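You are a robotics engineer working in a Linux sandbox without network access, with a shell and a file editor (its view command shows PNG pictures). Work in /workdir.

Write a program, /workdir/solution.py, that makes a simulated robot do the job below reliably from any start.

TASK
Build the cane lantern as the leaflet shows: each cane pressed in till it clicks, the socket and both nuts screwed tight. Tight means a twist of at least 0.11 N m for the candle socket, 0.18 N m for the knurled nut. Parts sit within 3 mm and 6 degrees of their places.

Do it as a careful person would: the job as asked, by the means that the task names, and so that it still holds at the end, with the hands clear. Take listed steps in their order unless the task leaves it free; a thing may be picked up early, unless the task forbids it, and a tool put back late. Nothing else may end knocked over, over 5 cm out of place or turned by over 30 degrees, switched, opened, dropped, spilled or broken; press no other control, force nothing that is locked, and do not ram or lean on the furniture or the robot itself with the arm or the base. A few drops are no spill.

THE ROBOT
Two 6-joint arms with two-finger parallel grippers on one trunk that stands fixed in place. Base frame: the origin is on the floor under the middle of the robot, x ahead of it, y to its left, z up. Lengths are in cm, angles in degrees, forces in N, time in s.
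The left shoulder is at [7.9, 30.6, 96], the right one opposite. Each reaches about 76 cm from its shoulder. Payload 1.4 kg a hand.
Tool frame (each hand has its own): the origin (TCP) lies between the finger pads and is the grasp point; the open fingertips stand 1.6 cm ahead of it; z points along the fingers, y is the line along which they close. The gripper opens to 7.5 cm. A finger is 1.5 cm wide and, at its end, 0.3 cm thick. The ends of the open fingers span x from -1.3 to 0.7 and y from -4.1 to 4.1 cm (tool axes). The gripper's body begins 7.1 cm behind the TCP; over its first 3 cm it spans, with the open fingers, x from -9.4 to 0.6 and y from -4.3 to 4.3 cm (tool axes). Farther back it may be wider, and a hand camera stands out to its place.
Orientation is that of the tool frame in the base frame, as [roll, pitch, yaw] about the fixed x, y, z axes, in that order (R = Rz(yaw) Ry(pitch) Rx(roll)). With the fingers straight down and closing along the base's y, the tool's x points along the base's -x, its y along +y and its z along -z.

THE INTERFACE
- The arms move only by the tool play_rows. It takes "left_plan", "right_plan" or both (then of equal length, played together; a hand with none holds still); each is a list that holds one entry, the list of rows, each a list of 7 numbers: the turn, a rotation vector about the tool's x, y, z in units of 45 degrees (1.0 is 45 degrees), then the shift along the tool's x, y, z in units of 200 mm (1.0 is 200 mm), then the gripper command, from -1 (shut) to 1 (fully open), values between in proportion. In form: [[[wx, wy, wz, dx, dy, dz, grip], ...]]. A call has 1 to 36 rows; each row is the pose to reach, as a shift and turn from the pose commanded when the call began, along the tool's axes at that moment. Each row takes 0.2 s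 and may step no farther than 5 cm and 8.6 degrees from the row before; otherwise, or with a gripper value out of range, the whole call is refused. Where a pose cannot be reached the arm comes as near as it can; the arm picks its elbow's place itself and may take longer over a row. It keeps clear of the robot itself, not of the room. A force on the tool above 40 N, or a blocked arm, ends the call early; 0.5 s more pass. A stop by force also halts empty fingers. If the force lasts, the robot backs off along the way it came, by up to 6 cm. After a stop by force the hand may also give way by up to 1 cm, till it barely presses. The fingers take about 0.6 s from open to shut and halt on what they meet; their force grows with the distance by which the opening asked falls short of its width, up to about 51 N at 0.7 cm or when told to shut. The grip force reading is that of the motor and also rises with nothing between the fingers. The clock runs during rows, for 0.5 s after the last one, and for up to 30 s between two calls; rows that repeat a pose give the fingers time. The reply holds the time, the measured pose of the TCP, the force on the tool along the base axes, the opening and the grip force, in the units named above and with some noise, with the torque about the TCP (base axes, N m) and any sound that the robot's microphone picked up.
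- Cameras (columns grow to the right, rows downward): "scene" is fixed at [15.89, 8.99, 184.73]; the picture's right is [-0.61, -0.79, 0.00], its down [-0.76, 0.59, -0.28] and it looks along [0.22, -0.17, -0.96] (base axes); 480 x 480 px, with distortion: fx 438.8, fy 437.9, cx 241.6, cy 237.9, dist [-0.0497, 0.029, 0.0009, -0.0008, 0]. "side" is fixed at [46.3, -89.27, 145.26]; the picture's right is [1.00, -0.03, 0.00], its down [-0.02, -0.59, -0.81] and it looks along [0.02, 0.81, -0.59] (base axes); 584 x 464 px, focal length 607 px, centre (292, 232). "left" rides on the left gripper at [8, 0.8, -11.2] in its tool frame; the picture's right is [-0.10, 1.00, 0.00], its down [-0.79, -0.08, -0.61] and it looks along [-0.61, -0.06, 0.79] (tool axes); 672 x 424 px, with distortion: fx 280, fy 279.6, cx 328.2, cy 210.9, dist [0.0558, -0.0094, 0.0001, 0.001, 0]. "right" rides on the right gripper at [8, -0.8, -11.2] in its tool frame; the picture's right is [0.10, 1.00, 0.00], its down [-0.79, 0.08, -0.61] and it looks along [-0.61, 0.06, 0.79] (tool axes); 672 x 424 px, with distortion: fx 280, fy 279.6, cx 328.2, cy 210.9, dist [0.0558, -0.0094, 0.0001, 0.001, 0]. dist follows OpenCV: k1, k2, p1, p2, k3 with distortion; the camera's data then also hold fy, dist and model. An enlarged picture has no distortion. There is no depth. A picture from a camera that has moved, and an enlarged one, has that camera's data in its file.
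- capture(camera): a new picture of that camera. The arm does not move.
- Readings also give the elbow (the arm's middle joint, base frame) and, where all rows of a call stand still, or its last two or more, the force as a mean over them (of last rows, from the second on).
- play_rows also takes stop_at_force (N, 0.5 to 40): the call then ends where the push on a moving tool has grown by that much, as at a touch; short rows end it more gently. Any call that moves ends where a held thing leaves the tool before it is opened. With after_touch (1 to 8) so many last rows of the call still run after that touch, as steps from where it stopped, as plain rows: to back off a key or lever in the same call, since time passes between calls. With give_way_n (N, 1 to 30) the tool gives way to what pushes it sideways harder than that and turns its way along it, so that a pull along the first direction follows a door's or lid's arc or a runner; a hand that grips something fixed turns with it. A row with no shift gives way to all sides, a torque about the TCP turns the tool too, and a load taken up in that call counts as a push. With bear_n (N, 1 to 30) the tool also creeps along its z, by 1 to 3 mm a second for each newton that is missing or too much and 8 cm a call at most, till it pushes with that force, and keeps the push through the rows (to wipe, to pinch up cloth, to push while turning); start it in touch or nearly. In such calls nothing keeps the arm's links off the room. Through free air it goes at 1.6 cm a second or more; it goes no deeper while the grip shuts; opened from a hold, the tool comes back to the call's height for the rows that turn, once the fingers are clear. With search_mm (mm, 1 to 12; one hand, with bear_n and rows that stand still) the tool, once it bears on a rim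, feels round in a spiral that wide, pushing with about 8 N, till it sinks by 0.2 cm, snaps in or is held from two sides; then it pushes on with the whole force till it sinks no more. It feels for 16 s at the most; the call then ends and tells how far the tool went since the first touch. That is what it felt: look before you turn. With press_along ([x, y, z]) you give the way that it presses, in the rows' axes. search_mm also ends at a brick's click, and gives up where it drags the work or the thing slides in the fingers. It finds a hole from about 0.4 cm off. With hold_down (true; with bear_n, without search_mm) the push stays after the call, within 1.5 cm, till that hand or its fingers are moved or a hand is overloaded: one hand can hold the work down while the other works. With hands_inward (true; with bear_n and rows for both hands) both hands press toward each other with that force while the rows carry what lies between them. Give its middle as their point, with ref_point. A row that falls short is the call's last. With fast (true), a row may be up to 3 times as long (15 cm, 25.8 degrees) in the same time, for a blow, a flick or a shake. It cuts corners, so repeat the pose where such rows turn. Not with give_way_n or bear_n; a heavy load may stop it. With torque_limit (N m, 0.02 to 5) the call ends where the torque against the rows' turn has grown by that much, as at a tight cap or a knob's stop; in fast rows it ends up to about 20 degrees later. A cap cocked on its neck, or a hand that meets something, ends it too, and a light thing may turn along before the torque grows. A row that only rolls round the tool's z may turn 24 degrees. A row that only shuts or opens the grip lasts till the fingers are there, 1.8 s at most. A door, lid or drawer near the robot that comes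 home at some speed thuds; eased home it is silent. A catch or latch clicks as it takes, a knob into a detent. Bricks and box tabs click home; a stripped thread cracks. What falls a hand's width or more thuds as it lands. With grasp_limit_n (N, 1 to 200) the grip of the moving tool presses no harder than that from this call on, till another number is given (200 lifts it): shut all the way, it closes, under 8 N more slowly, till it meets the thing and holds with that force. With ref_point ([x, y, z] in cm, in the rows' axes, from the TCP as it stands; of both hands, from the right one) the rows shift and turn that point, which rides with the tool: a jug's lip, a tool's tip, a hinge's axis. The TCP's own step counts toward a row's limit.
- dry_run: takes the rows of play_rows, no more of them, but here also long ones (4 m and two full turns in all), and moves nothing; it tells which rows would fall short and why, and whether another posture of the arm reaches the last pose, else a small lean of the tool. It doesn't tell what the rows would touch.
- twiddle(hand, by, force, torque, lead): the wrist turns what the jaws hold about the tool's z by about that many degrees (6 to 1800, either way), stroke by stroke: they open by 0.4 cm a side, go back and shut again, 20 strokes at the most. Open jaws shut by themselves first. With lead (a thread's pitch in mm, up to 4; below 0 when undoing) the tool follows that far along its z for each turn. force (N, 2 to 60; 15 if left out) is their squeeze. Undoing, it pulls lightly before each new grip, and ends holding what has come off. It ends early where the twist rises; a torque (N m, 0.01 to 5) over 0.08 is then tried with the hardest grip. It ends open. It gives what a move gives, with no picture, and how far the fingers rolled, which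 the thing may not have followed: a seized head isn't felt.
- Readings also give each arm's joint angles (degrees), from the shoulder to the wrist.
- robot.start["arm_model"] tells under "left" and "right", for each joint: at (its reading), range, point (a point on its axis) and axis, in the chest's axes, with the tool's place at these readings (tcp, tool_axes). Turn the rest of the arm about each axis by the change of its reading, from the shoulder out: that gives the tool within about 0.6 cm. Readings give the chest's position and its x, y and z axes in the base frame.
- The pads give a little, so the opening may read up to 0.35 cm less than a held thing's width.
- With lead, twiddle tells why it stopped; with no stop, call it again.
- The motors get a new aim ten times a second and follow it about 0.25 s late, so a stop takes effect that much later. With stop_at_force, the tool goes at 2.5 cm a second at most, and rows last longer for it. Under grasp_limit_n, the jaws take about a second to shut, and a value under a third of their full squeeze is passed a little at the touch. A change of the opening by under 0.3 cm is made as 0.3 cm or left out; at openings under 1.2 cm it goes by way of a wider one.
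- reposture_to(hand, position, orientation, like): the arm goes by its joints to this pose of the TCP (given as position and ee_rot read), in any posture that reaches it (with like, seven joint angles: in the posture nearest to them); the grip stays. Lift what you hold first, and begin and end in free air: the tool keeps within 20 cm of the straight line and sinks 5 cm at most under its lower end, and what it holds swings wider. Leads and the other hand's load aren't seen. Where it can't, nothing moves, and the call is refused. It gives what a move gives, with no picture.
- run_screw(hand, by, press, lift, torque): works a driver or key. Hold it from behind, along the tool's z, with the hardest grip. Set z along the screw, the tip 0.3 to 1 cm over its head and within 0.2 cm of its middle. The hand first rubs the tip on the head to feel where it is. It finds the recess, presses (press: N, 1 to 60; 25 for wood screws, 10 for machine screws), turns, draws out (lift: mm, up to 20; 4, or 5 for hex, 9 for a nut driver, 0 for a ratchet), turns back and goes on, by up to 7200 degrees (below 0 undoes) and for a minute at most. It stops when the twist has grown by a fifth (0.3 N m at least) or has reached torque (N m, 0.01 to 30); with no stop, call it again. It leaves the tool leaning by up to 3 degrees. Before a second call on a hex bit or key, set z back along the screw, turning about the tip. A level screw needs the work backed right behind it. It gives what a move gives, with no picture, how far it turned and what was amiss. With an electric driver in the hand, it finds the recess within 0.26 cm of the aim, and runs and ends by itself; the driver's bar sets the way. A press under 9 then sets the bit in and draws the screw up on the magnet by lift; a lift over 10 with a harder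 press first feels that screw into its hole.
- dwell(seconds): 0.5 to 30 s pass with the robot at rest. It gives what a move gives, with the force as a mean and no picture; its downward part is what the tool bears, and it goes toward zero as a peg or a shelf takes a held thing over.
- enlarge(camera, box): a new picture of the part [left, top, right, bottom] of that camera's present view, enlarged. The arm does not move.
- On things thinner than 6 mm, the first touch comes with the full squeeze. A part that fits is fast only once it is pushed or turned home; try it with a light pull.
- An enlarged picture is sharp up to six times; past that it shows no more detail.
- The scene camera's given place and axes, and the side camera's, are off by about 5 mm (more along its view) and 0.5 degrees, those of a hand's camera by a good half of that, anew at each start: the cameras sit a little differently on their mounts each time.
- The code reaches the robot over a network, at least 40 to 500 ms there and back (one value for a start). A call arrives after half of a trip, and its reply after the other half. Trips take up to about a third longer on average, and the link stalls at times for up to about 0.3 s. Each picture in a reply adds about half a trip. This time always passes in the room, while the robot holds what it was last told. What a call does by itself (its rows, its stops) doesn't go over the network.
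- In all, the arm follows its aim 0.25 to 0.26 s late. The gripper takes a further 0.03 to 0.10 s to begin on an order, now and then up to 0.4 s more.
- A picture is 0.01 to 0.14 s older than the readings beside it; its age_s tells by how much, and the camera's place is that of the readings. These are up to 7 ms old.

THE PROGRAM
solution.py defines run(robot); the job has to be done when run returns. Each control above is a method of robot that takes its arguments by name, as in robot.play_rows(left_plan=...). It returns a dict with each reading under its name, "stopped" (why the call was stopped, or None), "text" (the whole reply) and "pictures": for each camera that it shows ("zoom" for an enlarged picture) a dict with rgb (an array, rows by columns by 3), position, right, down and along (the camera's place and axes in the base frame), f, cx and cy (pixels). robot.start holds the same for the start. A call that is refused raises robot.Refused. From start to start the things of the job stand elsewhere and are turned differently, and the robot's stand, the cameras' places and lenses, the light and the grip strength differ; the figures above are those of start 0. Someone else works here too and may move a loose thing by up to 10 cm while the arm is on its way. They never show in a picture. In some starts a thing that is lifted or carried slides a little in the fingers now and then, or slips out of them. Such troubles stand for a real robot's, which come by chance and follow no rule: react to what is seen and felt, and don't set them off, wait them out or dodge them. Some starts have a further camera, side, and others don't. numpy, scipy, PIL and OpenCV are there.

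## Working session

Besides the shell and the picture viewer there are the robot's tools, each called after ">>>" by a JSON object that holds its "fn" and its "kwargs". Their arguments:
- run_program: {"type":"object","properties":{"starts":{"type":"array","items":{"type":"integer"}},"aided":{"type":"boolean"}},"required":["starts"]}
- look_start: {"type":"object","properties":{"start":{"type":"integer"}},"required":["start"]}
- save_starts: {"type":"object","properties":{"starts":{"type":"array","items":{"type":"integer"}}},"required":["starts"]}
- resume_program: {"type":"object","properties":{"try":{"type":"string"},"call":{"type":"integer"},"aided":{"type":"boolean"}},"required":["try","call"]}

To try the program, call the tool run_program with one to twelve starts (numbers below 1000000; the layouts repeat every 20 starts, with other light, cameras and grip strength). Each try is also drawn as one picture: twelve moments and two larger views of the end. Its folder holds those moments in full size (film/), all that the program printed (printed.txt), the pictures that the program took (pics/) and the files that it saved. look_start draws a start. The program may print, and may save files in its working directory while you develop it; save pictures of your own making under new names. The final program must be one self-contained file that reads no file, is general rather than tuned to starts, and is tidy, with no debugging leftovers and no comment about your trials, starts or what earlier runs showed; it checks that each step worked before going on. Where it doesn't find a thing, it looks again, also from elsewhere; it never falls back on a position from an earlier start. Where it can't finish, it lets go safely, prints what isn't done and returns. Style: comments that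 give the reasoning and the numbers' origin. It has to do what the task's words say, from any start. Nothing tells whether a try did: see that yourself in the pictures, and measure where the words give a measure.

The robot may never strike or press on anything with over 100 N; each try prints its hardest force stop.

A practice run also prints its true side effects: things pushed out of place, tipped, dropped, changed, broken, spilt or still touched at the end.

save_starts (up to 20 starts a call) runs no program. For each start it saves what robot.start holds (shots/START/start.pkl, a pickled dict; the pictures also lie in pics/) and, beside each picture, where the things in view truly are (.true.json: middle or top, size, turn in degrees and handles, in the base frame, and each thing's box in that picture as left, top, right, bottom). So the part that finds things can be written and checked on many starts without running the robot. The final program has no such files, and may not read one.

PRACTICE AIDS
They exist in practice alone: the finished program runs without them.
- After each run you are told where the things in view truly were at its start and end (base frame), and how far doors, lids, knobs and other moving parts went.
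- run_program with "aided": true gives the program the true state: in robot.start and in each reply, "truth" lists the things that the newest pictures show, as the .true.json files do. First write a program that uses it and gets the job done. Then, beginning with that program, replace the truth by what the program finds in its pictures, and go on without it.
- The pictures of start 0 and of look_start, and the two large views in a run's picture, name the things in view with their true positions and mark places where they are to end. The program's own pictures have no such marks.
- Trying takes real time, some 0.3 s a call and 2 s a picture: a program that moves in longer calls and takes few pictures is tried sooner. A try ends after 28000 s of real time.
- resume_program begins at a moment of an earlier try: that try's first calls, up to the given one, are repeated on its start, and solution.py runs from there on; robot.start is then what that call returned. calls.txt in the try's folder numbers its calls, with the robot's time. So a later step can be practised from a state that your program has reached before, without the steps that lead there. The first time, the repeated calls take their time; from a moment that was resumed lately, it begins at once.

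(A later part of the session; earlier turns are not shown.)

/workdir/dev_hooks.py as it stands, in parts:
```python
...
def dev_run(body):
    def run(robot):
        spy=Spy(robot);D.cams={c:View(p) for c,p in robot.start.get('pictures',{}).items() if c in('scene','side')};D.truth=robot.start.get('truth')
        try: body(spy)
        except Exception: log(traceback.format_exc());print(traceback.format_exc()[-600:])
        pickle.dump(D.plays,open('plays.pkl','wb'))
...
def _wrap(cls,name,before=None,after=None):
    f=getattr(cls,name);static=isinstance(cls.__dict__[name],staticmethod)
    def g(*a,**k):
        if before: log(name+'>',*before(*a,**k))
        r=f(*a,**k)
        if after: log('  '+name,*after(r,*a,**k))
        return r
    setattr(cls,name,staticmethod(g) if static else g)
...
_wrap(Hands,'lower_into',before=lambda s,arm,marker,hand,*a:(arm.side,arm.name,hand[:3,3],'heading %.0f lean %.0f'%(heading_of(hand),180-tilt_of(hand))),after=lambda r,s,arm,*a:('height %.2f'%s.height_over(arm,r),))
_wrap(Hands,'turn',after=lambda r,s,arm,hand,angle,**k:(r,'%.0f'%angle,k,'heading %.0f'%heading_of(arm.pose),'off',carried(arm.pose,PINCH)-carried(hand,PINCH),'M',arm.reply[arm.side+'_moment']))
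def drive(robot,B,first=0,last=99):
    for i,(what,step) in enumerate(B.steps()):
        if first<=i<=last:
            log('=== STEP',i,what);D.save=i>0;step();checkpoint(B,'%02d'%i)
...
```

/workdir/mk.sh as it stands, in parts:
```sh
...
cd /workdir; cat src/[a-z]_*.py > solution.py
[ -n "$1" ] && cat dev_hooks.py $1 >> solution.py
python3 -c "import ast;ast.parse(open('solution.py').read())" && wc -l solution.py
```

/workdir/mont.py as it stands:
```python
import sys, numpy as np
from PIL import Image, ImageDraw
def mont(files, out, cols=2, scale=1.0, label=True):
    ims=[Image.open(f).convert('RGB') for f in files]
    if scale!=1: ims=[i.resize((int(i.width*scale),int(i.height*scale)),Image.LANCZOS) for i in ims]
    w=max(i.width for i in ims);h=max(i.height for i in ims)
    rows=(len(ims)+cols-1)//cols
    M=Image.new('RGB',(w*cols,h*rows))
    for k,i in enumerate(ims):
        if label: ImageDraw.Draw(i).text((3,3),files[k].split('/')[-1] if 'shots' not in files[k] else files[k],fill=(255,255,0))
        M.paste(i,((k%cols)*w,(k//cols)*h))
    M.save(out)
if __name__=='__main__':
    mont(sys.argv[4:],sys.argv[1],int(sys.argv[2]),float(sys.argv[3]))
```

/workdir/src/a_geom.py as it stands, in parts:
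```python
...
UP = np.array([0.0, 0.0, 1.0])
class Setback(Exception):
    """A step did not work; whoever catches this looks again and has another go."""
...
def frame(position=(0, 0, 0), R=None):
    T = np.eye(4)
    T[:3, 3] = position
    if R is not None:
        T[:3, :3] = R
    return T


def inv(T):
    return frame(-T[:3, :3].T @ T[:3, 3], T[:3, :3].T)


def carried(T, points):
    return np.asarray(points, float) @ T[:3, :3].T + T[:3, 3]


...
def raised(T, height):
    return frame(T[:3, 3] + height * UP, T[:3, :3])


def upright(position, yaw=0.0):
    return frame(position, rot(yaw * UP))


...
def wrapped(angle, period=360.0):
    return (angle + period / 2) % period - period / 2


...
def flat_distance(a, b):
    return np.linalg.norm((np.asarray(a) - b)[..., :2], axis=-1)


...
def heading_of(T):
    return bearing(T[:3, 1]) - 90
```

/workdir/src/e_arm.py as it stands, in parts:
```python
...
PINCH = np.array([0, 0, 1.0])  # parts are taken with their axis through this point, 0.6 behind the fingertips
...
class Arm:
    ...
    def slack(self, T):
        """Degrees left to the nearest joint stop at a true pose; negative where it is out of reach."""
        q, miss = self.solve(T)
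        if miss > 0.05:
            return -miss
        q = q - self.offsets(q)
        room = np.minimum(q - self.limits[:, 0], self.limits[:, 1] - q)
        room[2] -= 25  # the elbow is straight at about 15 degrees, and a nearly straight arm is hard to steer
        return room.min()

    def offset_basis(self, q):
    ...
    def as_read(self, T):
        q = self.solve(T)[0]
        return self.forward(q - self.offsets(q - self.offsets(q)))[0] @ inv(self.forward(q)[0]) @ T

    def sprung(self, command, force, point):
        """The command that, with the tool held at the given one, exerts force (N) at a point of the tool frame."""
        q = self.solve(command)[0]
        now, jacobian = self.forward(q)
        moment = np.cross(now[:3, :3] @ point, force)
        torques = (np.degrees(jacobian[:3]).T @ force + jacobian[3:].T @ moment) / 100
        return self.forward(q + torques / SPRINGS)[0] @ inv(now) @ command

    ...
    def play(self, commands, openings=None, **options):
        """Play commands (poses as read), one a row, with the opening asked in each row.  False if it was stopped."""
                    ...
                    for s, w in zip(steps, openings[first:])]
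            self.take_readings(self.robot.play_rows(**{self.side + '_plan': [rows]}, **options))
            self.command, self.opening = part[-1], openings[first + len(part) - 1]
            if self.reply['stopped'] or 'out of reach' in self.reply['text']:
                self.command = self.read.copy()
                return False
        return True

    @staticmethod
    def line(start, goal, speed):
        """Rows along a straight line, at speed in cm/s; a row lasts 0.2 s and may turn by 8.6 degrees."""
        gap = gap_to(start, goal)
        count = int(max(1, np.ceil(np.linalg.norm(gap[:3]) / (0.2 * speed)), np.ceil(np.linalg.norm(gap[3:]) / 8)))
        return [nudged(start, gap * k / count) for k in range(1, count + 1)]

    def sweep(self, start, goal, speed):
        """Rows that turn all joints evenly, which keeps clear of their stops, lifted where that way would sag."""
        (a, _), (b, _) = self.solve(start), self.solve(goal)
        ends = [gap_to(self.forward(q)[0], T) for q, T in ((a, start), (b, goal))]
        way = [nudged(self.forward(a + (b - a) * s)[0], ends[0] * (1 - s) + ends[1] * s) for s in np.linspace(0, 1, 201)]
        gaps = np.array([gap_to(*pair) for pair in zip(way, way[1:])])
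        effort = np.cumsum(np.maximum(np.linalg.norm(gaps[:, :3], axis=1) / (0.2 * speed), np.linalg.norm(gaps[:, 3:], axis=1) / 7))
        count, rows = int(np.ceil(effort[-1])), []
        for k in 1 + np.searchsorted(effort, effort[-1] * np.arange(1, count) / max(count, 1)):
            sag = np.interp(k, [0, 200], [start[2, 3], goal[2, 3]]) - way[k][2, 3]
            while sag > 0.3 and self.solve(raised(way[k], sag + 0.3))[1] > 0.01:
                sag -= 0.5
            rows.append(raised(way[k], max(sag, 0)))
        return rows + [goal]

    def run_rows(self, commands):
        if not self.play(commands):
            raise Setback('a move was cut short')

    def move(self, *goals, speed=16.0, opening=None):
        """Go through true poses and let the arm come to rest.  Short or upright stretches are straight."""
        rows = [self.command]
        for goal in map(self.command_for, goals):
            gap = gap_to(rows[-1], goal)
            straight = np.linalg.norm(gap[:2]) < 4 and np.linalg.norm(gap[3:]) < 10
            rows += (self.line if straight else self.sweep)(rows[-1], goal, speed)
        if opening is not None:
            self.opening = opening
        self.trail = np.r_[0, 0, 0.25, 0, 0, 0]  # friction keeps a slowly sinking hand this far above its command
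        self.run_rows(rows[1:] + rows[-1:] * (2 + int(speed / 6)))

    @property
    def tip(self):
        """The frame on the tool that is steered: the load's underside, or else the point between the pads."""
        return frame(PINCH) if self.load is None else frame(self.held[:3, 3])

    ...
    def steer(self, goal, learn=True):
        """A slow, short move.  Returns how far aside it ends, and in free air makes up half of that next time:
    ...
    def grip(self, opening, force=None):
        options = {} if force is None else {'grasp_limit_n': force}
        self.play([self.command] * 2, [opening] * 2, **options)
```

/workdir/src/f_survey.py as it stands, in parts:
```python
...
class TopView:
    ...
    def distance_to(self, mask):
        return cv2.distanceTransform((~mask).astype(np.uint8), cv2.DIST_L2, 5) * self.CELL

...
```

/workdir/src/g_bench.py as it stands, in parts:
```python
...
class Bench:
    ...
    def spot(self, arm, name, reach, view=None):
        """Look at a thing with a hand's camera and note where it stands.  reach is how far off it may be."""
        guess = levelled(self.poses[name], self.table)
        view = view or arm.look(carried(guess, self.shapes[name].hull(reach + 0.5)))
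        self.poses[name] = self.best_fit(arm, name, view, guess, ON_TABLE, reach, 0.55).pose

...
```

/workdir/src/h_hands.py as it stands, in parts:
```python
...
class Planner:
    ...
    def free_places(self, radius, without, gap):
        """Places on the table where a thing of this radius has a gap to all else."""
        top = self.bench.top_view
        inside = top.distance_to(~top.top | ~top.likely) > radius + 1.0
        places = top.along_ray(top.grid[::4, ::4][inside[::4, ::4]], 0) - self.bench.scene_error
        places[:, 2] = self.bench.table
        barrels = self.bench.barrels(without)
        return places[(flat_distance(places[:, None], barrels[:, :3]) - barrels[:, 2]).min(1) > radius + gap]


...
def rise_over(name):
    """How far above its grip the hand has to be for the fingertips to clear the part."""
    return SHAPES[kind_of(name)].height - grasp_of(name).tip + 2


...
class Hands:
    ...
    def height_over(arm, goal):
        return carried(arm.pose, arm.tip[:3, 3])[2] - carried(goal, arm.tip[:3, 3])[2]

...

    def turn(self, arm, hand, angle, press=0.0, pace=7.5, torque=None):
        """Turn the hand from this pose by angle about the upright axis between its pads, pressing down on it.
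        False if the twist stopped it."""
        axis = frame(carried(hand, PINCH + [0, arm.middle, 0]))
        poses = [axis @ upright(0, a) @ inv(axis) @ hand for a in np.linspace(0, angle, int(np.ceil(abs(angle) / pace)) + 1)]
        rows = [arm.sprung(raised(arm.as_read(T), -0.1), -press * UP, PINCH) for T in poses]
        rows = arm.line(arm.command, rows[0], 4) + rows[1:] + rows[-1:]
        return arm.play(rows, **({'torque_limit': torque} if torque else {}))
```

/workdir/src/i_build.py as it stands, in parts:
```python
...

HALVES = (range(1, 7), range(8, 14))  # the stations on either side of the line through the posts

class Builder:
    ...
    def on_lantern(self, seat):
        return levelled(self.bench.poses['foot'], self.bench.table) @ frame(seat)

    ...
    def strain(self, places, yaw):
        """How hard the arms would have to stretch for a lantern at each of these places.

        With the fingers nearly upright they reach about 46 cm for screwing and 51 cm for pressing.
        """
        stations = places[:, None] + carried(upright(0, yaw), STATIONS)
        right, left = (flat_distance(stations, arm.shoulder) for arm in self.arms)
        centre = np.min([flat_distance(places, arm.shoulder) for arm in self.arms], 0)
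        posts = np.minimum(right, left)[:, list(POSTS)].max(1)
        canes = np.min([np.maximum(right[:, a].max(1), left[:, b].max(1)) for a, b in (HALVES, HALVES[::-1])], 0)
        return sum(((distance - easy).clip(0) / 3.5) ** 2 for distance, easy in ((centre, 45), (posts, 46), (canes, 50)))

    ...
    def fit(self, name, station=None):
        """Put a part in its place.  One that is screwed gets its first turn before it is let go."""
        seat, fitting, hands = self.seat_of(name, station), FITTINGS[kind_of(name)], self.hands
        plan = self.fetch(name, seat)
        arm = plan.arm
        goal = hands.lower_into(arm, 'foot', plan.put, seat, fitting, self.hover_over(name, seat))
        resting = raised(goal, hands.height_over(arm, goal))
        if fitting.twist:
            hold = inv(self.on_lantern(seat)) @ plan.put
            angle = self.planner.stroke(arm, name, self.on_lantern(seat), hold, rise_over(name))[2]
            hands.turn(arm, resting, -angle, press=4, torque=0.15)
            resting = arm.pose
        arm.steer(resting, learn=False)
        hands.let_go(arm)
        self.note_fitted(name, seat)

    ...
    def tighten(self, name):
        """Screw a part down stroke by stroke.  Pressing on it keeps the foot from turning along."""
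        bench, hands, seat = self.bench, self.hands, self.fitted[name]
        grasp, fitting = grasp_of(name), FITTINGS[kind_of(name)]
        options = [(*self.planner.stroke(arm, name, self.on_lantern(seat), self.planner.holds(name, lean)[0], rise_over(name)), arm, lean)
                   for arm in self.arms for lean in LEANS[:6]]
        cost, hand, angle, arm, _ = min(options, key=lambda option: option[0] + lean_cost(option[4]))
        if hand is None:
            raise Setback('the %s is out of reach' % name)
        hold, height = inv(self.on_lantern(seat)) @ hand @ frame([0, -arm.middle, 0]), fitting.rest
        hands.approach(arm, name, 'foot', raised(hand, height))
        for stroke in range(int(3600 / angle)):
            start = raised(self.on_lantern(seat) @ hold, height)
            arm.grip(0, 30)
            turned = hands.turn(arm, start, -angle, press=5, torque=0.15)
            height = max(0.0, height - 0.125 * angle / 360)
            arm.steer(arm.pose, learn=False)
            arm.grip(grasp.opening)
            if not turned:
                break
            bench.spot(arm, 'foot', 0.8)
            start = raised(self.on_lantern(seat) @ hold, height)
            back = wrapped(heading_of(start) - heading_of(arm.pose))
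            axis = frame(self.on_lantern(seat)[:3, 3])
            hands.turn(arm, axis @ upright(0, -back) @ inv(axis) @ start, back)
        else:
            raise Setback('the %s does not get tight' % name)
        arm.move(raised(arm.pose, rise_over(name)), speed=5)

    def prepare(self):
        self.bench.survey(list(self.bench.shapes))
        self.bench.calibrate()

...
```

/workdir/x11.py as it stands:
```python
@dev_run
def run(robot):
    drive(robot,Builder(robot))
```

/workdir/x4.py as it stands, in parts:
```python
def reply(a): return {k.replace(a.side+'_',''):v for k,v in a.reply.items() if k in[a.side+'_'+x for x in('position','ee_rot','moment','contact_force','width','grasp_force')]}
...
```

```bash
cd /workdir; python3 - <<'E'
def sub(path,a,b):
    s=open(path).read(); assert a in s,(path,a); open(path,'w').write(s.replace(a,b,1))
p='src/e_arm.py'
sub(p,"""        room[2] -= 25  # the elbow is straight at about 15 degrees, and a nearly straight arm is hard to steer
        return room.min()
""","""        # The elbow is straight at about 15 degrees, and a nearly straight arm is hard to steer.  The other bounds
        # keep upper arm, forearm and hand off the trunk, as dry runs show it.
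        nearest = flat_distance(carried(T, [[8, 0, -11.2], [-9, 0, -8], [0, 0, -20]]), np.zeros(3)).min()
        return min(room.min(), q[2] - 24, 2 * min(66 - q[0], q[1] + 22, 143 - q[2]), 4 * (nearest - 19))
""")
p='src/h_hands.py'
s=open(p).read()
s=s[:s.index('    def turn(self')]+'''    @staticmethod
    def turn(arm, hand, first, last, press=0.0, **options):
        """Swing the hand clockwise, from first to last degrees past this pose, about the upright axis between its
        pads, and press down along it.  False if it was stopped."""
        axis = frame(carried(hand, PINCH + [0, arm.middle, 0]))
        angles = np.linspace(first, last, int(np.ceil(abs(last - first) / 7.6)) + 1)
        rows = [arm.sprung(raised(arm.as_read(axis @ upright(0, -angle) @ inv(axis) @ hand), -0.2), -press * UP, PINCH)
                for angle in angles]
        return arm.play(arm.line(arm.command, rows[0], 4) + rows[1:] + rows[-1:], **options)

    def screw(self, arm, hand, angle, idle):
        """One stroke, in pieces so that the lantern is not swung far once the part is down.  True if it is down.

        idle collects the twists read in free turns: they are the wrist's own friction.
        """
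        for first in np.arange(0, angle, 22.5):
            self.turn(arm, hand, first, min(first + 22.5, angle), press=6, torque_limit=0.15)
            if arm.reply['stopped'] or arm.twist > np.median(idle) + 0.1:
                return True
            idle.append(arm.twist)
        return False

    def pull_tight(self, arm, hand, twist):
        """Inch on till the twist has risen well past the one asked.  Returns the most that it reached.

        The foot alone would turn along at about 0.16 N m; pressed down with 14 N it holds three times that.
        """
        most = 0.0
        for first in range(0, 30, 2):
            self.turn(arm, hand, first, first + 2, press=14)
            most = max(most, arm.twist)
            if most > twist:
                break
        return most
'''
open(p,'w').write(s)
p='src/i_build.py'
sub(p,"""            hands.turn(arm, resting, -angle, press=4, torque=0.15)
""","""            hands.screw(arm, resting, angle, [0.05])
""")
s=open(p).read()
a=s.index("        for stroke in range(int(3600");b=s.index("    def prepare")
s=s[:a]+'''        idle, down = [0.05], False
        for _ in range(int(4000 / angle)):
            arm.grip(0, 200 if down else 30)
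            start = self.on_lantern(seat) @ hold
            start = raised(start, hands.height_over(arm, start))
            if down:
                tight = hands.pull_tight(arm, start, np.median(idle) + 1.3 * fitting.twist + 0.1) - np.median(idle)
                down = False
            else:
                tight, down = 0.0, hands.screw(arm, start, angle, idle)
            arm.steer(arm.pose, learn=False)
            arm.grip(grasp.opening)
            if tight > fitting.twist + 0.06:
                return arm.move(raised(arm.pose, rise_over(name)), speed=5)
            height = max(0.0, height - THREAD_PITCH * angle / 360)
            bench.spot(arm, 'foot', 1.5)
            start = raised(self.on_lantern(seat) @ hold, height)
            hands.turn(arm, start, wrapped(heading_of(start) - heading_of(arm.pose)), 0)
        raise Setback('the %s does not get tight' % name)

'''+s[b:]
s=s.replace("HALVES = (","THREAD_PITCH = 0.125\nHALVES = (")
s=s.replace("""        return sum(((distance - easy).clip(0) / 3.5) ** 2 for distance, easy in ((centre, 45), (posts, 46), (canes, 50)))""","""        cramped = 36 - flat_distance(places, np.zeros(3))
        return sum((excess.clip(0) / 3.5) ** 2 for excess in (centre - 45, posts - 46, canes - 50, cramped))""")
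s=s.replace("With the fingers nearly upright they reach about 46 cm for screwing and 51 cm for pressing.","With the fingers nearly upright they reach about 46 cm for screwing and 50 cm for pressing; within 36 cm\n        of the trunk they have little room.")
open(p,'w').write(s)
sub('src/h_hands.py',"inside = top.distance_to(~top.top | ~top.likely) > radius + 1.0","inside = (top.distance_to(~top.top | ~top.likely) > radius + 1.5) & (np.abs(top.grid[..., 1]) < 50)")
s=open('dev_hooks.py').read()
a=s.index("_wrap(Hands,'turn'");b=s.index("def drive")
s=s[:a]+"""_wrap(Hands,'turn',after=lambda r,arm,hand,a,b,**k:(r,'%.0f-%.0f'%(a,b),k.get('press',''),'lag %.1f'%wrapped(heading_of(arm.pose)-heading_of(hand)+b),'off',carried(arm.pose,PINCH)-carried(hand,PINCH),'M %.2f'%arm.twist))
"""+s[b:]
open('dev_hooks.py','w').write(s)
E
./mk.sh x11.py; (python3 t23.py 13 16 18 > tmp/a.txt 2>&1 &  python3 t23.py 19 14 3 > tmp/b.txt 2>&1; wait); cat tmp/a.txt tmp/b.txt
```

```text
1720 solution.py
13 | st:r20/3.3 ce:r10/0.9 gs:r20/0.9 | 20/3 10/1 10/1 0/2 10/1 0/1 10/2 10/1 10/1 10/1 10/1 0/2 | rg:l0/1.3 n1:l0/2.1 n2:l10/2.5 16s
16 ft:r10/0.9 ->(44,-9,45) | st:r20/3.5 ce:r10/0.2 gs:r10/0.2 | 10/1 10/1 10/2 20/1 20/1 30/4 20/2 20/2 10/1 10/1 20/2 30/3 | rg:l20/2.1 n1:r38/3.0 ->(50,-24,0) n1:r10/2.4 FAIL the nut 2 cannot be got at 57s
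18 ft:l10/0.4 ->(44,-3,90) | st:r20/3.5 ce:r20/0.9 gs:l50/5.7 ->(40,49,0) gs:l10/0.3 | 20/1 20/2 20/3 10/1 20/1 30/4 20/2 10/1 10/1 10/1 20/2 30/3 | rg:l10/1.7 n1:l53/9.3 ->(50,27,0) n1:l10/2.3 n2:l20/6.1 20s
19 ft:l0/0.3 ->(36,-4,0) | st:r20/3.4 ce:r0/1.0 gs:l0/0.3 | 0/2 10/1 10/1 10/1 0/2 0/1 0/2 10/1 10/1 10/1 0/2 0/1 | rg:l10/1.4 n1:l10/2.3 n2:l30/1.9 ->(50,33,0) n2:l0/2.3 16s
14 ft:r20/1.6 ->(45,-9,45) | st:r20/3.5 ce:r0/0.3 gs:r60/7.8 ->(50,-26,0) gs:r0/0.1 | 10/1 10/1 10/2 10/1 20/1 30/4 20/2 20/2 10/1 10/1 20/2 30/3 | rg:l10/2.1 n1:r38/3.0 ->(50,-25,0) n1:r10/2.4 n2:l0/0.2 ->(48,33,0) n2:l30/4.1 21s
3 rg:l10/0.6 ->(55,9,0) ft:r20/1.8 ->(35,8,0) | st:r10/4.1 ce:r10/0.2 gs:r10/0.3 | 20/2 10/1 10/1 0/2 10/2 10/1 0/2 10/1 10/1 10/1 10/1 10/2 | rg:l10/1.9 n1:l0/2.1 n2:l0/2.3 15s
```

>>> {"fn": "run_program", "kwargs": {"starts": [0,13,4], "aided": true}}

```text
start 0: the program ran to its end; ended at 792 s after 462 calls; force stops 0; side effects: lantern cane7 is still touched; picture: runs/024_start0/film.png
truly, at the start (base frame, cm): lantern foot middle [51.2, -14.7, 79.0], turned 93.0 degrees; short candle middle [34.9, -6.6, 75.9], turned 107.0 degrees; lantern glass middle [35.3, -20.3, 77.8], turned 59.0 degrees; lantern ring middle [50.6, 6.3, 74.7], turned -74.0 degrees; candle socket middle [61.5, -27.8, 75.5], turned -55.0 degrees; lantern cane middle [39.5, 23.0, 78.7], turned -90.0 degrees; lantern cane middle [43.3, 23.0, 78.7], turned -90.0 degrees; lantern cane middle [47.1, 23.0, 78.7], turned -90.0 degrees; lantern cane middle [50.9, 23.0, 78.7], turned -90.0 degrees; lantern cane middle [54.7, 23.0, 78.7], turned -90.0 degrees; lantern cane middle [58.5, 23.0, 78.7], turned -90.0 degrees; lantern cane middle [39.5, -39.0, 78.7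], turned -90.0 degrees; lantern cane middle [43.3, -39.0, 78.7], turned -90.0 degrees; lantern cane middle [47.1, -39.0, 78.7], turned -90.0 degrees; lantern cane middle [50.9, -39.0, 78.7], turned -90.0 degrees; lantern cane middle [54.7, -39.0, 78.7], turned -90.0 degrees
truly, at the end (base frame, cm): lantern foot middle [39.0, 5.1, 79.0], turned 108.0 degrees; short candle middle [42.8, 9.5, 76.9], turned 140.0 degrees; lantern glass middle [38.9, 5.1, 79.6], turned 106.0 degrees; lantern ring middle [58.2, 9.7, 74.7], turned -74.0 degrees; candle socket middle [39.0, 5.1, 77.3], turned 43.0 degrees; lantern cane middle [39.5, 23.0, 78.7], turned -90.0 degrees; lantern cane middle [43.3, 23.0, 78.7], turned -90.0 degrees; lantern cane middle [47.1, 23.0, 78.7], turned -90.0 degrees; lantern cane middle [50.9, 23.0, 78.7], turned -90.0 degrees; lantern cane middle [54.7, 23.0, 78.7], turned -90.0 degrees; lantern cane middle [58.5, 23.0, 78.7], turned -90.0 degrees; lantern cane middle [34.7, 9.6, 78.7], turned -42.0 degrees; lantern cane middle [31.7, 5.2, 79.8], turned -21.0 degrees; lantern cane middle [47.1, -39.0, 78.7], turned -90.0 degrees; lantern cane middle [50.9, -39.0, 78.7], turned -90.0 degrees; lantern cane middle [54.7, -39.0, 78.7], turned -90.0 degrees
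~^^^^^
  File "solution.py", line 1720, in run
    drive(robot,Builder(robot))
    ~~~~~^^^^^^^^^^^^^^^^^^^^^^
  File "solution.py", line 1714, in drive
    log('=== STEP',i,what);D.save=i>0;step();checkpoint(B,'%02d'%i)
                                      ~~~~^^
  File "solution.py", line 1607, in <lambda>
    *[('a cane', lambda side=side: self.fit_cane(side)) for side in ('right', 'left') for _ in range(6)],
                                   ~~~~~~~~~~~~~^^^^^^
  File "solution.py", line 1557, in fit_cane
    raise Setback('a cane did not click')
<run_path>.Setback: a cane did not click

start 13: the program ran to its end; ended at 114 s after 53 calls; force stops 0; side effects: none; picture: runs/024_start13/film.png
truly, at the start (base frame, cm): lantern foot middle [35.6, 12.0, 79.0], turned 0.0 degrees; short candle middle [52.3, -19.0, 75.9], turned 100.0 degrees; lantern glass middle [56.4, -27.8, 77.8], turned 36.0 degrees; lantern ring middle [34.3, 29.8, 74.7], turned -88.0 degrees; candle socket middle [30.6, -9.1, 75.5], turned 91.0 degrees; lantern cane middle [29.5, 43.0, 78.7], turned -90.0 degrees; lantern cane middle [33.3, 43.0, 78.7], turned -90.0 degrees; lantern cane middle [37.1, 43.0, 78.7], turned -90.0 degrees; lantern cane middle [40.9, 43.0, 78.7], turned -90.0 degrees; lantern cane middle [44.7, 43.0, 78.7], turned -90.0 degrees; lantern cane middle [48.5, 43.0, 78.7], turned -90.0 degrees; lantern cane middle [29.5, -19.0, 78.7], turned -90.0 degrees; lantern cane middle [33.3, -19.0, 78.7], turned -90.0 degrees; lantern cane middle [37.1, -19.0, 78.7], turned -90.0 degrees; lantern cane middle [40.9, -19.0, 78.7], turned -90.0 degrees; lantern cane middle [44.7, -19.0, 78.7], turned -90.0 degrees
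truly, at the end (base frame, cm): lantern foot middle [35.6, 12.0, 79.0], turned 0.0 degrees; short candle middle [52.3, -19.0, 75.9], turned 100.0 degrees; lantern glass middle [56.4, -27.8, 77.8], turned 36.0 degrees; lantern ring middle [34.3, 29.8, 74.7], turned -88.0 degrees; candle socket middle [30.6, -9.1, 75.5], turned 91.0 degrees; lantern cane middle [29.5, 43.0, 78.7], turned -90.0 degrees; lantern cane middle [33.3, 43.0, 78.7], turned -90.0 degrees; lantern cane middle [37.1, 43.0, 78.7], turned -90.0 degrees; lantern cane middle [40.9, 43.0, 78.7], turned -90.0 degrees; lantern cane middle [44.7, 43.0, 78.7], turned -90.0 degrees; lantern cane middle [48.5, 43.0, 78.7], turned -90.0 degrees; lantern cane middle [29.5, -19.0, 78.7], turned -90.0 degrees; lantern cane middle [33.3, -19.0, 78.7], turned -90.0 degrees; lantern cane middle [37.1, -19.0, 78.7], turned -90.0 degrees; lantern cane middle [40.9, -19.0, 78.7], turned -90.0 degrees; lantern cane middle [44.7, -19.0, 78.7], turned -90.0 degrees
~~~~~~~~~~~~~^^
  File "solution.py", line 1068, in calibrate
    self.travel(arm, pose)
    ~~~~~~~~~~~^^^^^^^^^^^
  File "solution.py", line 1004, in travel
    arm.move(*up, down[0], speed=12 if arm.load else 18, opening=opening)
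    ~~~~~~~~^^^^^^^^^^^^^^^^^^^^^^^^^^^^^^^^^^^^^^^^^^^^^^^^^^^^^^^^^^^^^
  File "solution.py", line 662, in move
    self.run_rows(rows[1:] + rows[-1:] * (2 + int(speed / 6)))
    ~~~~~~~~~~~~~^^^^^^^^^^^^^^^^^^^^^^^^^^^^^^^^^^^^^^^^^^^^^
  File "solution.py", line 650, in run_rows
    raise Setback('a move was cut short')
<run_path>.Setback: a move was cut short

start 4: the program ran to its end; ended at 169 s after 91 calls; force stops 0; side effects: none; picture: runs/024_start4/film.png
truly, at the start (base frame, cm): lantern foot middle [50.5, 5.4, 79.0], turned 34.0 degrees; short candle middle [34.5, 9.2, 75.9], turned 40.0 degrees; lantern glass middle [60.1, -29.7, 77.8], turned -117.0 degrees; lantern ring middle [38.1, 28.1, 74.7], turned -70.0 degrees; candle socket middle [36.6, -29.2, 75.5], turned -47.0 degrees; lantern cane middle [34.5, 43.0, 78.7], turned -90.0 degrees; lantern cane middle [38.3, 43.0, 78.7], turned -90.0 degrees; lantern cane middle [42.1, 43.0, 78.7], turned -90.0 degrees; lantern cane middle [45.9, 43.0, 78.7], turned -90.0 degrees; lantern cane middle [49.7, 43.0, 78.7], turned -90.0 degrees; lantern cane middle [53.5, 43.0, 78.7], turned -90.0 degrees; lantern cane middle [34.5, -19.0, 78.7], turned -90.0 degrees; lantern cane middle [38.3, -19.0, 78.7], turned -90.0 degrees; lantern cane middle [42.1, -19.0, 78.7], turned -90.0 degrees; lantern cane middle [45.9, -19.0, 78.7], turned -90.0 degrees; lantern cane middle [49.7, -19.0, 78.7], turned -90.0 degrees
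truly, at the end (base frame, cm): lantern foot middle [37.9, -1.9, 79.0], turned 29.0 degrees; short candle middle [34.5, 9.2, 75.9], turned 40.0 degrees; lantern glass middle [60.1, -29.7, 77.8], turned -117.0 degrees; lantern ring middle [38.1, 28.1, 74.7], turned -70.0 degrees; candle socket middle [42.7, -34.6, 75.5], turned -50.0 degrees; lantern cane middle [34.5, 43.0, 78.7], turned -90.0 degrees; lantern cane middle [38.3, 43.0, 78.7], turned -90.0 degrees; lantern cane middle [42.1, 43.0, 78.7], turned -90.0 degrees; lantern cane middle [45.9, 43.0, 78.7], turned -90.0 degrees; lantern cane middle [49.7, 43.0, 78.7], turned -90.0 degrees; lantern cane middle [53.5, 43.0, 78.7], turned -90.0 degrees; lantern cane middle [34.5, -19.0, 78.7], turned -90.0 degrees; lantern cane middle [38.3, -19.0, 78.7], turned -90.0 degrees; lantern cane middle [42.1, -19.0, 78.7], turned -90.0 degrees; lantern cane middle [45.9, -19.0, 78.7], turned -90.0 degrees; lantern cane middle [49.7, -19.0, 78.7], turned -90.0 degrees
^^^^^^^^^^^^^^^^^^^^^
  File "solution.py", line 1693, in g
    r=f(*a,**k)
  File "solution.py", line 1206, in approach
    bench.spot(arm, marker, 1.5)
    ~~~~~~~~~~^^^^^^^^^^^^^^^^^^
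  File "solution.py", line 1693, in g
    r=f(*a,**k)
  File "solution.py", line 1024, in spot
    self.poses[name] = self.best_fit(arm, name, view, guess, ON_TABLE, reach, 0.55).pose
                       ~~~~~~~~~~~~~^^^^^^^^^^^^^^^^^^^^^^^^^^^^^^^^^^^^^^^^^^^^^^^
  File "solution.py", line 1036, in best_fit
    raise Lost('the %s is not where it was' % name)
<run_path>.Lost: the socket is not where it was
```

```bash
cd /workdir; sed -i 's/;print(traceback.format_exc()\[-600:\])//' dev_hooks.py; grep -B1 Traceback runs/024_start13/log.txt | cut -c1-250; sed -n '/STEP 2/,/STEP 4/p' runs/024_start0/log.txt | grep  "turn\|lower_into\|STEP" | cut -c1-130 | awk 'NR<6 || NR>55' | tail -32;  sed -n '/STEP 4/,/STEP 5/p' runs/024_start0/log.txt | grep -v "grip" | cut -c1-170
```

```text
[53 114s]    play_rows {'left hand out of reach, approached as far as the arm can': "row 7 (row 7: the arm would meet the robot's body; short by 1.9 cm and 6.0 degrees)"}
[53 114s] Traceback (most recent call last):
[234 438s]   turn True 20-22 14 lag 0.4 off [-0.16  0.08 -0.19] M 0.10
[235 439s]   turn True 22-24 14 lag 0.7 off [-0.18  0.06 -0.22] M 0.04
[236 440s]   turn True 24-26 14 lag 0.4 off [-0.15  0.05 -0.21] M 0.07
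[237 442s]   turn True 26-28 14 lag 0.7 off [-0.12  0.02 -0.23] M 0.07
[238 443s]   turn True 28-30 14 lag 0.8 off [-0.11  0.02 -0.23] M 0.07
[242 450s]   turn True 29-0  lag -0.1 off [ 0.02  0.05 -0.02] M 0.00
[244 454s]   turn True 0-22 6 lag 0.3 off [-0.04 -0.01 -0.13] M 0.09
[245 455s]   turn True 22-45 6 lag 0.2 off [-0.05  0.02 -0.13] M 0.07
[246 457s]   turn True 45-68 6 lag 0.3 off [-0.05  0.01 -0.13] M 0.09
[247 459s]   turn True 68-90 6 lag 0.3 off [-0.05 -0.02 -0.11] M 0.08
[248 461s]   turn True 90-105 6 lag 0.1 off [ 0.02 -0.09 -0.08] M 0.09
[252 468s]   turn True 105-0  lag -0.2 off [ 0.07  0.03 -0.06] M -0.10
[254 472s]   turn True 0-22 6 lag 0.5 off [-0.06  0.06 -0.1 ] M 0.03
[255 474s]   turn True 22-45 6 lag 0.5 off [-0.04  0.05 -0.1 ] M 0.02
[256 476s]   turn True 45-68 6 lag 0.6 off [-0.05  0.09 -0.13] M 0.05
[257 478s]   turn True 68-90 6 lag 0.5 off [-0.02 -0.02 -0.1 ] M 0.04
[258 480s]   turn True 90-105 6 lag 0.4 off [-0.02 -0.02 -0.11] M 0.02
[262 487s]   turn True 105-0  lag -0.4 off [ 0.01 -0.04  0.05] M -0.04
[264 492s]   turn True 0-22 6 lag 0.6 off [-0.01  0.   -0.11] M 0.08
[265 494s]   turn True 22-45 6 lag 0.6 off [ 0.05 -0.02 -0.12] M 0.04
[266 496s]   turn True 45-68 6 lag 0.7 off [-0.01  0.   -0.12] M 0.06
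[267 499s]   turn True 68-90 6 lag 1.0 off [-0.   -0.04 -0.11] M 0.08
[268 501s]   turn True 90-105 6 lag 1.1 off [-0.05  0.   -0.09] M 0.17
[272 508s]   turn True 104-0  lag -0.2 off [-0.1  -0.04 -0.07] M -0.07
[274 512s]   turn True 0-2 14 lag 0.2 off [-0.15 -0.14 -0.22] M 0.03
[275 513s]   turn True 2-4 14 lag 0.8 off [-0.13 -0.18 -0.24] M 0.27
[276 514s]   turn True 4-6 14 lag 1.4 off [-0.16 -0.14 -0.23] M 0.20
[277 516s]   turn True 6-8 14 lag 1.6 off [-0.17 -0.12 -0.23] M 0.19
[278 517s]   turn True 8-10 14 lag 1.2 off [-0.16 -0.13 -0.25] M 0.12
[279 518s]   turn True 10-12 14 lag 1.5 off [-0.15 -0.15 -0.26] M 0.23
[280 520s]   turn True 12-14 14 lag 2.1 off [-0.2  -0.12 -0.27] M 0.42
[283 526s] === STEP 4 the candle
[283 526s] === STEP 4 the candle
[285 529s]    fit f0285_84.jpg r1.1 sup 1.00 n 67 step [-0.4   0.65  0.17 -0.02  0.02 -0.  ]
[285 529s]   spot candle [35.85 -6.41 74.16] yaw -0.0 tilt 0.0 TRUE [34.9, -6.6] z[74.0, 77.9] yaw 107.0 tilt 0
[285 529s] approach> right candle [35.72 -6.52 77.87] heading 37 lean 10
[288 537s]    fit f0288_85.jpg r1.1 sup 1.00 n 67 step [ 0.05  0.01  0.21  0.07  0.01 -0.  ]
[288 537s]   spot candle [35.9  -6.41 74.2 ] yaw -0.0 tilt 0.1 TRUE [34.9, -6.6] z[74.0, 77.9] yaw 107.0 tilt 0
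[290 540s]   steer z 78.93 miss [ 0.05 -0.03  0.02  0.43 -0.01  0.06]
[291 541s]   steer z 77.93 miss [ 0.   -0.03  0.06  0.37  0.06  0.06]
[292 542s]   steer z 77.33 miss [ 0.   -0.08  0.05  0.09 -0.07  0.11]
[293 543s]   steer z 76.93 miss [ 0.    0.03 -0.05  0.09 -0.07  0.21]
[296 548s]    fit f0296_86.jpg r1.1 sup 0.80 n 30 step [-0.05  0.01 -0.03  0.02 -0.53 -0.01]
[296 548s]   look_in_hand candle sup 0.80 [35.73 -6.64 76.46] yaw -0.1 tilt 0.1 pinch [-0.08  0.    1.35] mid -0.01 TRUE [34.7, -6.8] z[76.2, 80.1] yaw 107.0 tilt 1
[296 548s] lower_into> right candle [40.01  4.95 80.87] heading 47 lean 10
[298 551s]    fit f0298_87.jpg r7.8 sup 0.93 n 440 step [ 0.08 -0.01  0.07 -0.04 -0.2   0.1 ]
[298 551s]   spot foot [40.12  5.15 74.06] yaw 106.8 tilt 0.2 TRUE [39.0, 5.2] z[74.0, 84.0] yaw 108.0 tilt 0
[300 554s]    fit f0300_88.jpg r1.1 sup 0.43 n 35 step [ 0.24  0.03 -0.17 -0.1   3.11  0.03]
[300 554s]    fit f0300_89.jpg r1.1 sup 0.55 n 55 step [ 1.65  0.04  0.25  0.04  8.24 -0.03]
[300 554s]   look_in_hand candle sup 0.43 [40.25  4.99 80.45] yaw 8.9 tilt 0.4 pinch [-0.08  0.    1.35] mid -0.00 TRUE [39.0, 5.0] z[80.2, 84.1] yaw 116.0 tilt 1
[300 554s]    fit f0300_90.jpg r7.8 sup 0.93 n 451 step [-0.04 -0.02  0.07  0.01 -0.21 -0.21]
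[300 554s]   spot foot [40.15  5.12 74.06] yaw 106.6 tilt 0.2 TRUE [39.0, 5.2] z[74.0, 84.0] yaw 108.0 tilt 0
[301 556s]   steer z 79.96 miss [ 0.03 -0.17 -0.14  0.08 -0.32 -0.37]
[302 557s]   steer z 79.66 miss [ 0.12 -0.08  0.   -0.03  0.01 -0.04]
[303 557s]    fit f0303_91.jpg r1.1 sup 0.29 n 35 step [ 0.24  0.06 -0.15 -0.29  2.9   0.09]
[303 557s]    fit f0303_92.jpg r1.1 sup 0.60 n 50 step [ 1.62 -0.02 -0.24 -0.07  4.89  0.04]
[303 557s]   look_in_hand candle sup 0.60 [39.01  3.67 79.63] yaw 9.1 tilt 4.8 pinch [ 1.57 -0.02  1.11] mid -0.00 TRUE [39.0, 5.1] z[79.4, 83.4] yaw 116.0 tilt 1
[303 557s]    fit f0303_93.jpg r7.8 sup 0.90 n 453 step [-0.05 -0.05  0.03  0.01 -0.18 -0.03]
[303 557s]   spot foot [40.21  5.08 74.02] yaw 106.6 tilt 0.2 TRUE [39.0, 5.2] z[74.0, 84.0] yaw 108.0 tilt 0
[304 559s]   steer z 79.17 miss [-0.36 -0.34 -0.23 -0.76  0.91  0.12]
[305 560s]   steer z 79.17 miss [-0.14 -0.15 -0.26 -0.35  0.47 -0.  ]
[306 561s]   steer z 79.17 miss [ 0.04  0.05 -0.25  0.13 -0.03 -0.03]
[307 562s]   steer z 78.82 miss [ 0.12  0.15  0.08  0.44 -0.27 -0.02]
[308 563s]   steer z 78.47 miss [ 0.12  0.15  0.41  0.44 -0.27 -0.02]
[309 565s]   press 3 z 78.78 miss [ 0.14  0.09  0.08  0.44 -0.26  0.08] F [-1.5, -0.6, 1.4]
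[310 566s]   press 5 z 78.76 miss [ 0.11  0.1   0.07  0.2  -0.08  0.08] F [-2.9, -2.0, 3.5]
[311 568s]   steer z 78.82 miss [ 0.15  0.15  0.08  0.21 -0.09  0.07]
[313 570s]    fit f0313_94.jpg r1.1 sup 0.39 n 57 step [ 0.47  0.04  0.03 -0.32  1.7   0.26]
[313 570s]    fit f0313_95.jpg r1.1 sup 0.42 n 55 step [ 0.48  0.03 -0.07 -0.3   3.05  0.22]
[313 570s]   look_in_hand candle sup 0.39 [40.21  4.92 79.83] yaw 9.2 tilt 0.3 pinch [ 1.57 -0.02  1.11] mid -0.00 TRUE [40.1, 6.3] z[79.7, 83.8] yaw 117.0 tilt 4
[313 570s]    fit f0313_96.jpg r7.8 sup 0.93 n 399 step [ 0.01  0.04  0.06 -0.01 -0.22 -0.07]
[313 570s]   spot foot [40.17  5.08 74.05] yaw 106.5 tilt 0.2 TRUE [39.0, 5.2] z[74.0, 84.0] yaw 108.0 tilt 0
[314 572s]   steer z 79.95 miss [ 0.04 -0.12 -0.44 -0.07  0.11  0.08]
[315 573s]   steer z 79.65 miss [ 0.02 -0.1  -0.14 -0.07  0.11  0.08]
[316 573s]    fit f0316_97.jpg r1.1 sup 0.40 n 55 step [ 0.37  0.03  0.06 -0.19  0.39  0.15]
[316 573s]    fit f0316_98.jpg r1.1 sup 0.50 n 64 step [ 1.38  0.01 -0.2  -0.07 10.62  0.08]
[316 573s]   look_in_hand candle sup 0.40 [40.2   4.97 79.5 ] yaw 9.3 tilt 0.2 pinch [ 1.57 -0.02  1.11] mid -0.00 TRUE [40.1, 6.3] z[79.4, 83.5] yaw 117.0 tilt 4
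[316 573s]    fit f0316_99.jpg r7.8 sup 0.92 n 396 step [ 0.02  0.04  0.03  0.01 -0.22  0.09]
[316 573s]   spot foot [40.13  5.09 74.02] yaw 106.6 tilt 0.2 TRUE [39.0, 5.2] z[74.0, 84.0] yaw 108.0 tilt 0
[317 574s]   steer z 79.17 miss [ 0.01 -0.08 -0.05  0.    0.01  0.07]
[318 575s]   steer z 78.82 miss [ 0.07 -0.1   0.18  0.    0.02 -0.23]
[319 576s]   steer z 78.47 miss [ 0.14  0.06  0.5   0.24 -0.16 -0.12]
[320 578s]   press 3 z 78.86 miss [ 0.    0.06 -0.03  0.08 -0.04 -0.23] F [-1.6, -2.4, 1.8]
[321 580s]   press 5 z 78.74 miss [-0.01  0.05  0.06  0.15  0.04 -0.3 ] F [-0.3, -0.3, 4.0]
[322 581s]   steer z 78.80 miss [-0.04 -0.04  0.07 -0.07  0.08 -0.22]
[324 583s]    fit f0324_100.jpg r1.1 sup 0.37 n 54 step [ 0.26  0.02  0.03 -0.24  0.6   0.16]
[324 583s]    fit f0324_101.jpg r1.1 sup 0.51 n 67 step [ 1.44 -0.02  0.1   0.13  3.42 -0.1 ]
[324 583s]   look_in_hand candle sup 0.37 [39.97  4.84 79.76] yaw 8.9 tilt 0.7 pinch [ 1.57 -0.02  1.11] mid -0.00 TRUE [39.9, 6.1] z[79.6, 83.7] yaw 116.0 tilt 4
[324 583s]    fit f0324_102.jpg r7.8 sup 0.93 n 400 step [ 0.05 -0.01  0.06 -0.01 -0.25 -0.  ]
[324 583s]   spot foot [40.12  5.14 74.05] yaw 106.6 tilt 0.2 TRUE [39.0, 5.2] z[74.0, 84.0] yaw 108.0 tilt 0
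[325 585s]   steer z 79.95 miss [-0.   -0.18 -0.33 -0.26  0.22 -0.33]
[326 586s]   steer z 79.65 miss [-0.03 -0.14 -0.07 -0.26  0.23 -0.22]
[327 586s]    fit f0327_103.jpg r1.1 sup 0.34 n 56 step [ 0.31 -0.08  0.1   0.3   0.01 -0.31]
[327 586s]    fit f0327_104.jpg r1.1 sup 0.47 n 64 step [ 1.38 -0.02 -0.14 -0.08  9.77  0.01]
[327 586s]   look_in_hand candle sup 0.34 [40.1   4.98 79.59] yaw 9.0 tilt 0.3 pinch [ 1.57 -0.02  1.11] mid -0.00 TRUE [40.1, 6.3] z[79.5, 83.6] yaw 116.0 tilt 4
[327 586s]    fit f0327_105.jpg r7.8 sup 0.92 n 396 step [-0.01  0.02  0.01 -0.01 -0.19  0.07]
[327 586s]   spot foot [40.1   5.12 74.  ] yaw 106.7 tilt 0.2 TRUE [39.0, 5.2] z[74.0, 84.0] yaw 108.0 tilt 0
[328 587s]   steer z 79.15 miss [ 0.04 -0.04 -0.04 -0.04  0.11 -0.02]
[329 588s]   steer z 78.80 miss [ 0.12  0.08  0.09  0.36 -0.32 -0.05]
[330 589s]   steer z 78.45 miss [ 0.13  0.07  0.4   0.35 -0.33 -0.05]
[331 591s]   press 3 z 78.75 miss [ 0.11  0.08  0.09  0.5  -0.32 -0.02] F [0.1, 0.8, 3.2]
[332 593s]   press 5 z 78.74 miss [ 0.08  0.07  0.07  0.41 -0.25  0.08] F [1.5, 2.2, 6.1]
[333 594s]   steer z 78.81 miss [ 0.17  0.03  0.14  0.37 -0.48  0.02]
[335 596s]    fit f0335_106.jpg r1.1 sup 0.38 n 55 step [ 0.38  0.02  0.04 -0.27  1.03  0.19]
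[335 596s]    fit f0335_107.jpg r1.1 sup 0.45 n 64 step [ 1.31  0.   -0.03  0.02 10.43 -0.01]
[335 596s]   look_in_hand candle sup 0.38 [40.09  4.82 79.88] yaw 9.2 tilt 0.2 pinch [ 1.57 -0.02  1.11] mid -0.00 TRUE [40.0, 6.2] z[79.7, 83.8] yaw 117.0 tilt 4
[335 596s]    fit f0335_108.jpg r7.8 sup 0.94 n 397 step [-0.05 -0.04  0.06 -0.   -0.26 -0.1 ]
[335 596s]   spot foot [40.15  5.08 74.05] yaw 106.6 tilt 0.3 TRUE [39.0, 5.2] z[74.0, 84.0] yaw 108.0 tilt 0
[336 598s]   steer z 79.95 miss [ 0.1  -0.05  0.05  0.07 -0.18 -0.05]
[337 599s]   steer z 79.65 miss [ 0.12  0.03  0.12  0.23 -0.29 -0.04]
[338 599s]    fit f0338_109.jpg r1.1 sup 0.32 n 56 step [ 0.29 -0.06  0.1   0.04 -0.22 -0.12]
[338 599s]    fit f0338_110.jpg r1.1 sup 0.47 n 55 step [ 0.64 -0.02 -0.21 -0.1   4.97  0.02]
[338 599s]   look_in_hand candle sup 0.47 [39.67  4.43 79.94] yaw 9.1 tilt 4.5 pinch [ 2.21 -0.04  0.77] mid -0.00 TRUE [40.2, 6.4] z[79.7, 83.8] yaw 117.0 tilt 5
[338 599s]    fit f0338_111.jpg r7.8 sup 0.93 n 399 step [ 0.05  0.03  0.02  0.03 -0.23 -0.03]
[338 599s]   spot foot [40.11  5.12 74.01] yaw 106.5 tilt 0.2 TRUE [39.0, 5.2] z[74.0, 84.0] yaw 108.0 tilt 0
[339 601s]   steer z 79.16 miss [-0.37 -0.49 -0.21 -1.08  1.08 -0.01]
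[340 602s]   steer z 79.16 miss [-0.13 -0.3  -0.23 -0.52  0.52 -0.04]
[341 603s]   steer z 79.16 miss [ 0.22  0.09 -0.2   0.27 -0.22 -0.08]
[342 604s]   steer z 79.16 miss [ 0.17  0.13 -0.22  0.27 -0.22  0.02]
[343 605s]   steer z 79.16 miss [ 0.06  0.01 -0.16  0.2  -0.16  0.02]
[344 606s]   steer z 78.81 miss [ 0.07  0.19  0.44  0.28 -0.22  0.12]
[345 608s]   press 3 z 79.14 miss [-0.31 -0.11 -0.39 -0.46  0.6   0.19] F [1.1, 0.6, 0.2]
[346 610s]   press 5 z 78.65 miss [-0.21 -0.02 -0.83 -0.09  0.44 -0.08] F [0.6, 0.9, 0.9]
[347 611s]   press 5 z 77.73 miss [-0.22  0.11 -0.75  0.06  0.32 -0.08] F [0.6, 1.5, 1.1]
[347 611s]   lower_into height -0.03
[348 613s]   steer z 76.98 miss [-0.13  0.14 -0.06  0.21  0.2  -0.18]
[350 616s] CHECKPOINT 04 call 350
[350 616s] === STEP 5 the glass
```

```bash
cd /workdir; R=runs/024_start0; sed -n '/STEP 5/,$p' $R/log.txt | grep "look_in_hand\|lower_into\|STEP\|heard" | cut -c1-175; ls $R | grep "^f03[5-9]" | tr '\n' ' '; python3 mont.py tmp/m.jpg 3 0.7 $R/f0296_86.jpg $R/f0300_88.jpg $R/f0303_91.jpg $(ls $R/f03[5-9]*.jpg | sed -n '3p;5p;7p')
```

```text
[350 616s] === STEP 5 the glass
[363 638s]   look_in_hand glass sup 0.80 [ 36.2  -20.65  76.27] yaw -0.1 tilt 0.7 pinch [ 0.   -0.01  1.54] mid -0.00 TRUE [35.3, -20.5] z[76.2, 83.9] yaw 59.0 tilt 1
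[363 638s] lower_into> right glass [40.03  4.97 82.87] heading 62 lean 10
[367 646s]   look_in_hand glass sup 0.47 [39.8   5.21 82.42] yaw 46.1 tilt 1.8 pinch [-0.13  0.46  1.42] mid -0.01 TRUE [39.1, 4.7] z[82.2, 89.8] yaw 106.0 tilt 0
[371 651s]   look_in_hand glass sup 0.71 [40.49  4.8  76.84] yaw 46.2 tilt 1.4 pinch [-0.11  0.02  1.64] mid -0.01 TRUE [39.4, 4.7] z[76.8, 84.6] yaw 106.0 tilt 1
[379 661s]   lower_into height -0.09
[382 665s] === STEP 6 sharing
[382 665s] === STEP 7 a cane
[393 683s]   look_in_hand cane 1 sup 0.75 [ 39.8  -39.85  77.34] yaw -0.4 tilt 0.9 pinch [0.25 0.01 1.7 ] mid -0.01 TRUE [39.3, -39.1] z[77.6, 85.8] yaw -90.0 tilt 1
[393 683s] lower_into> right cane 1 [35.58  9.61 82.8 ] heading 32 lean 20
[397 693s]   look_in_hand cane 1 sup 0.58 [35.98  9.3  77.8 ] yaw 46.6 tilt 1.7 pinch [ 0.14 -0.21  1.55] mid 0.00 TRUE [34.5, 9.5] z[77.8, 86.0] yaw -43.0 tilt 1
[400 696s]   look_in_hand cane 1 sup 0.53 [35.89  9.55 76.47] yaw 46.5 tilt 1.5 pinch [ 0.06 -0.18  1.42] mid 0.00 TRUE [34.6, 9.5] z[76.3, 84.5] yaw -43.0 tilt 1
[406 704s]   lower_into height 0.11
[409 710s]    play_rows {'heard': 'snap'}
[412 717s] === STEP 8 a cane
[423 734s]   look_in_hand cane 2 sup 0.78 [ 44.94 -40.19  77.05] yaw -1.3 tilt 7.7 pinch [0.   0.03 2.28] mid 0.00 TRUE [43.0, -39.1] z[77.6, 85.8] yaw -90.0 tilt 1
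[423 734s] lower_into> right cane 2 [34.1   7.24 82.8 ] heading 54 lean 20
[427 744s]   look_in_hand cane 2 sup 0.76 [34.54  7.6  77.99] yaw 68.6 tilt 1.0 pinch [-0.03  0.05  2.3 ] mid 0.02 TRUE [32.7, 6.6] z[78.5, 86.8] yaw -20.0 tilt 8
[430 747s]   look_in_hand cane 2 sup 0.86 [34.51  7.54 76.82] yaw 68.8 tilt 1.0 pinch [-0.12  0.06  2.28] mid 0.02 TRUE [32.6, 6.4] z[77.3, 85.6] yaw -20.0 tilt 9
[441 761s]   look_in_hand cane 2 sup 0.86 [34.34  7.33 76.83] yaw 68.9 tilt 0.7 pinch [-0.11  0.06  2.33] mid 0.02 TRUE [32.5, 6.2] z[77.3, 85.6] yaw -20.0 tilt 10
[444 763s]   look_in_hand cane 2 sup 0.80 [34.57  7.63 76.88] yaw 69.1 tilt 0.7 pinch [-0.2   0.08  2.29] mid 0.02 TRUE [32.7, 6.3] z[77.4, 85.6] yaw -20.0 tilt 10
[455 777s]   lower_into height 0.44
    log('=== STEP',i,what);D.save=i>0;step();checkpoint(B,'%02d'%i)
f0352_112.jpg f0355_113.jpg f0363_114.jpg f0365_115.jpg f0367_116.jpg f0367_117.jpg f0367_118.jpg f0371_119.jpg f0371_120.jpg f0385_121.jpg f0393_122.jpg f0395_123.jpg f0397_124.jpg f0397_125.jpg f0397_126.jpg 
```

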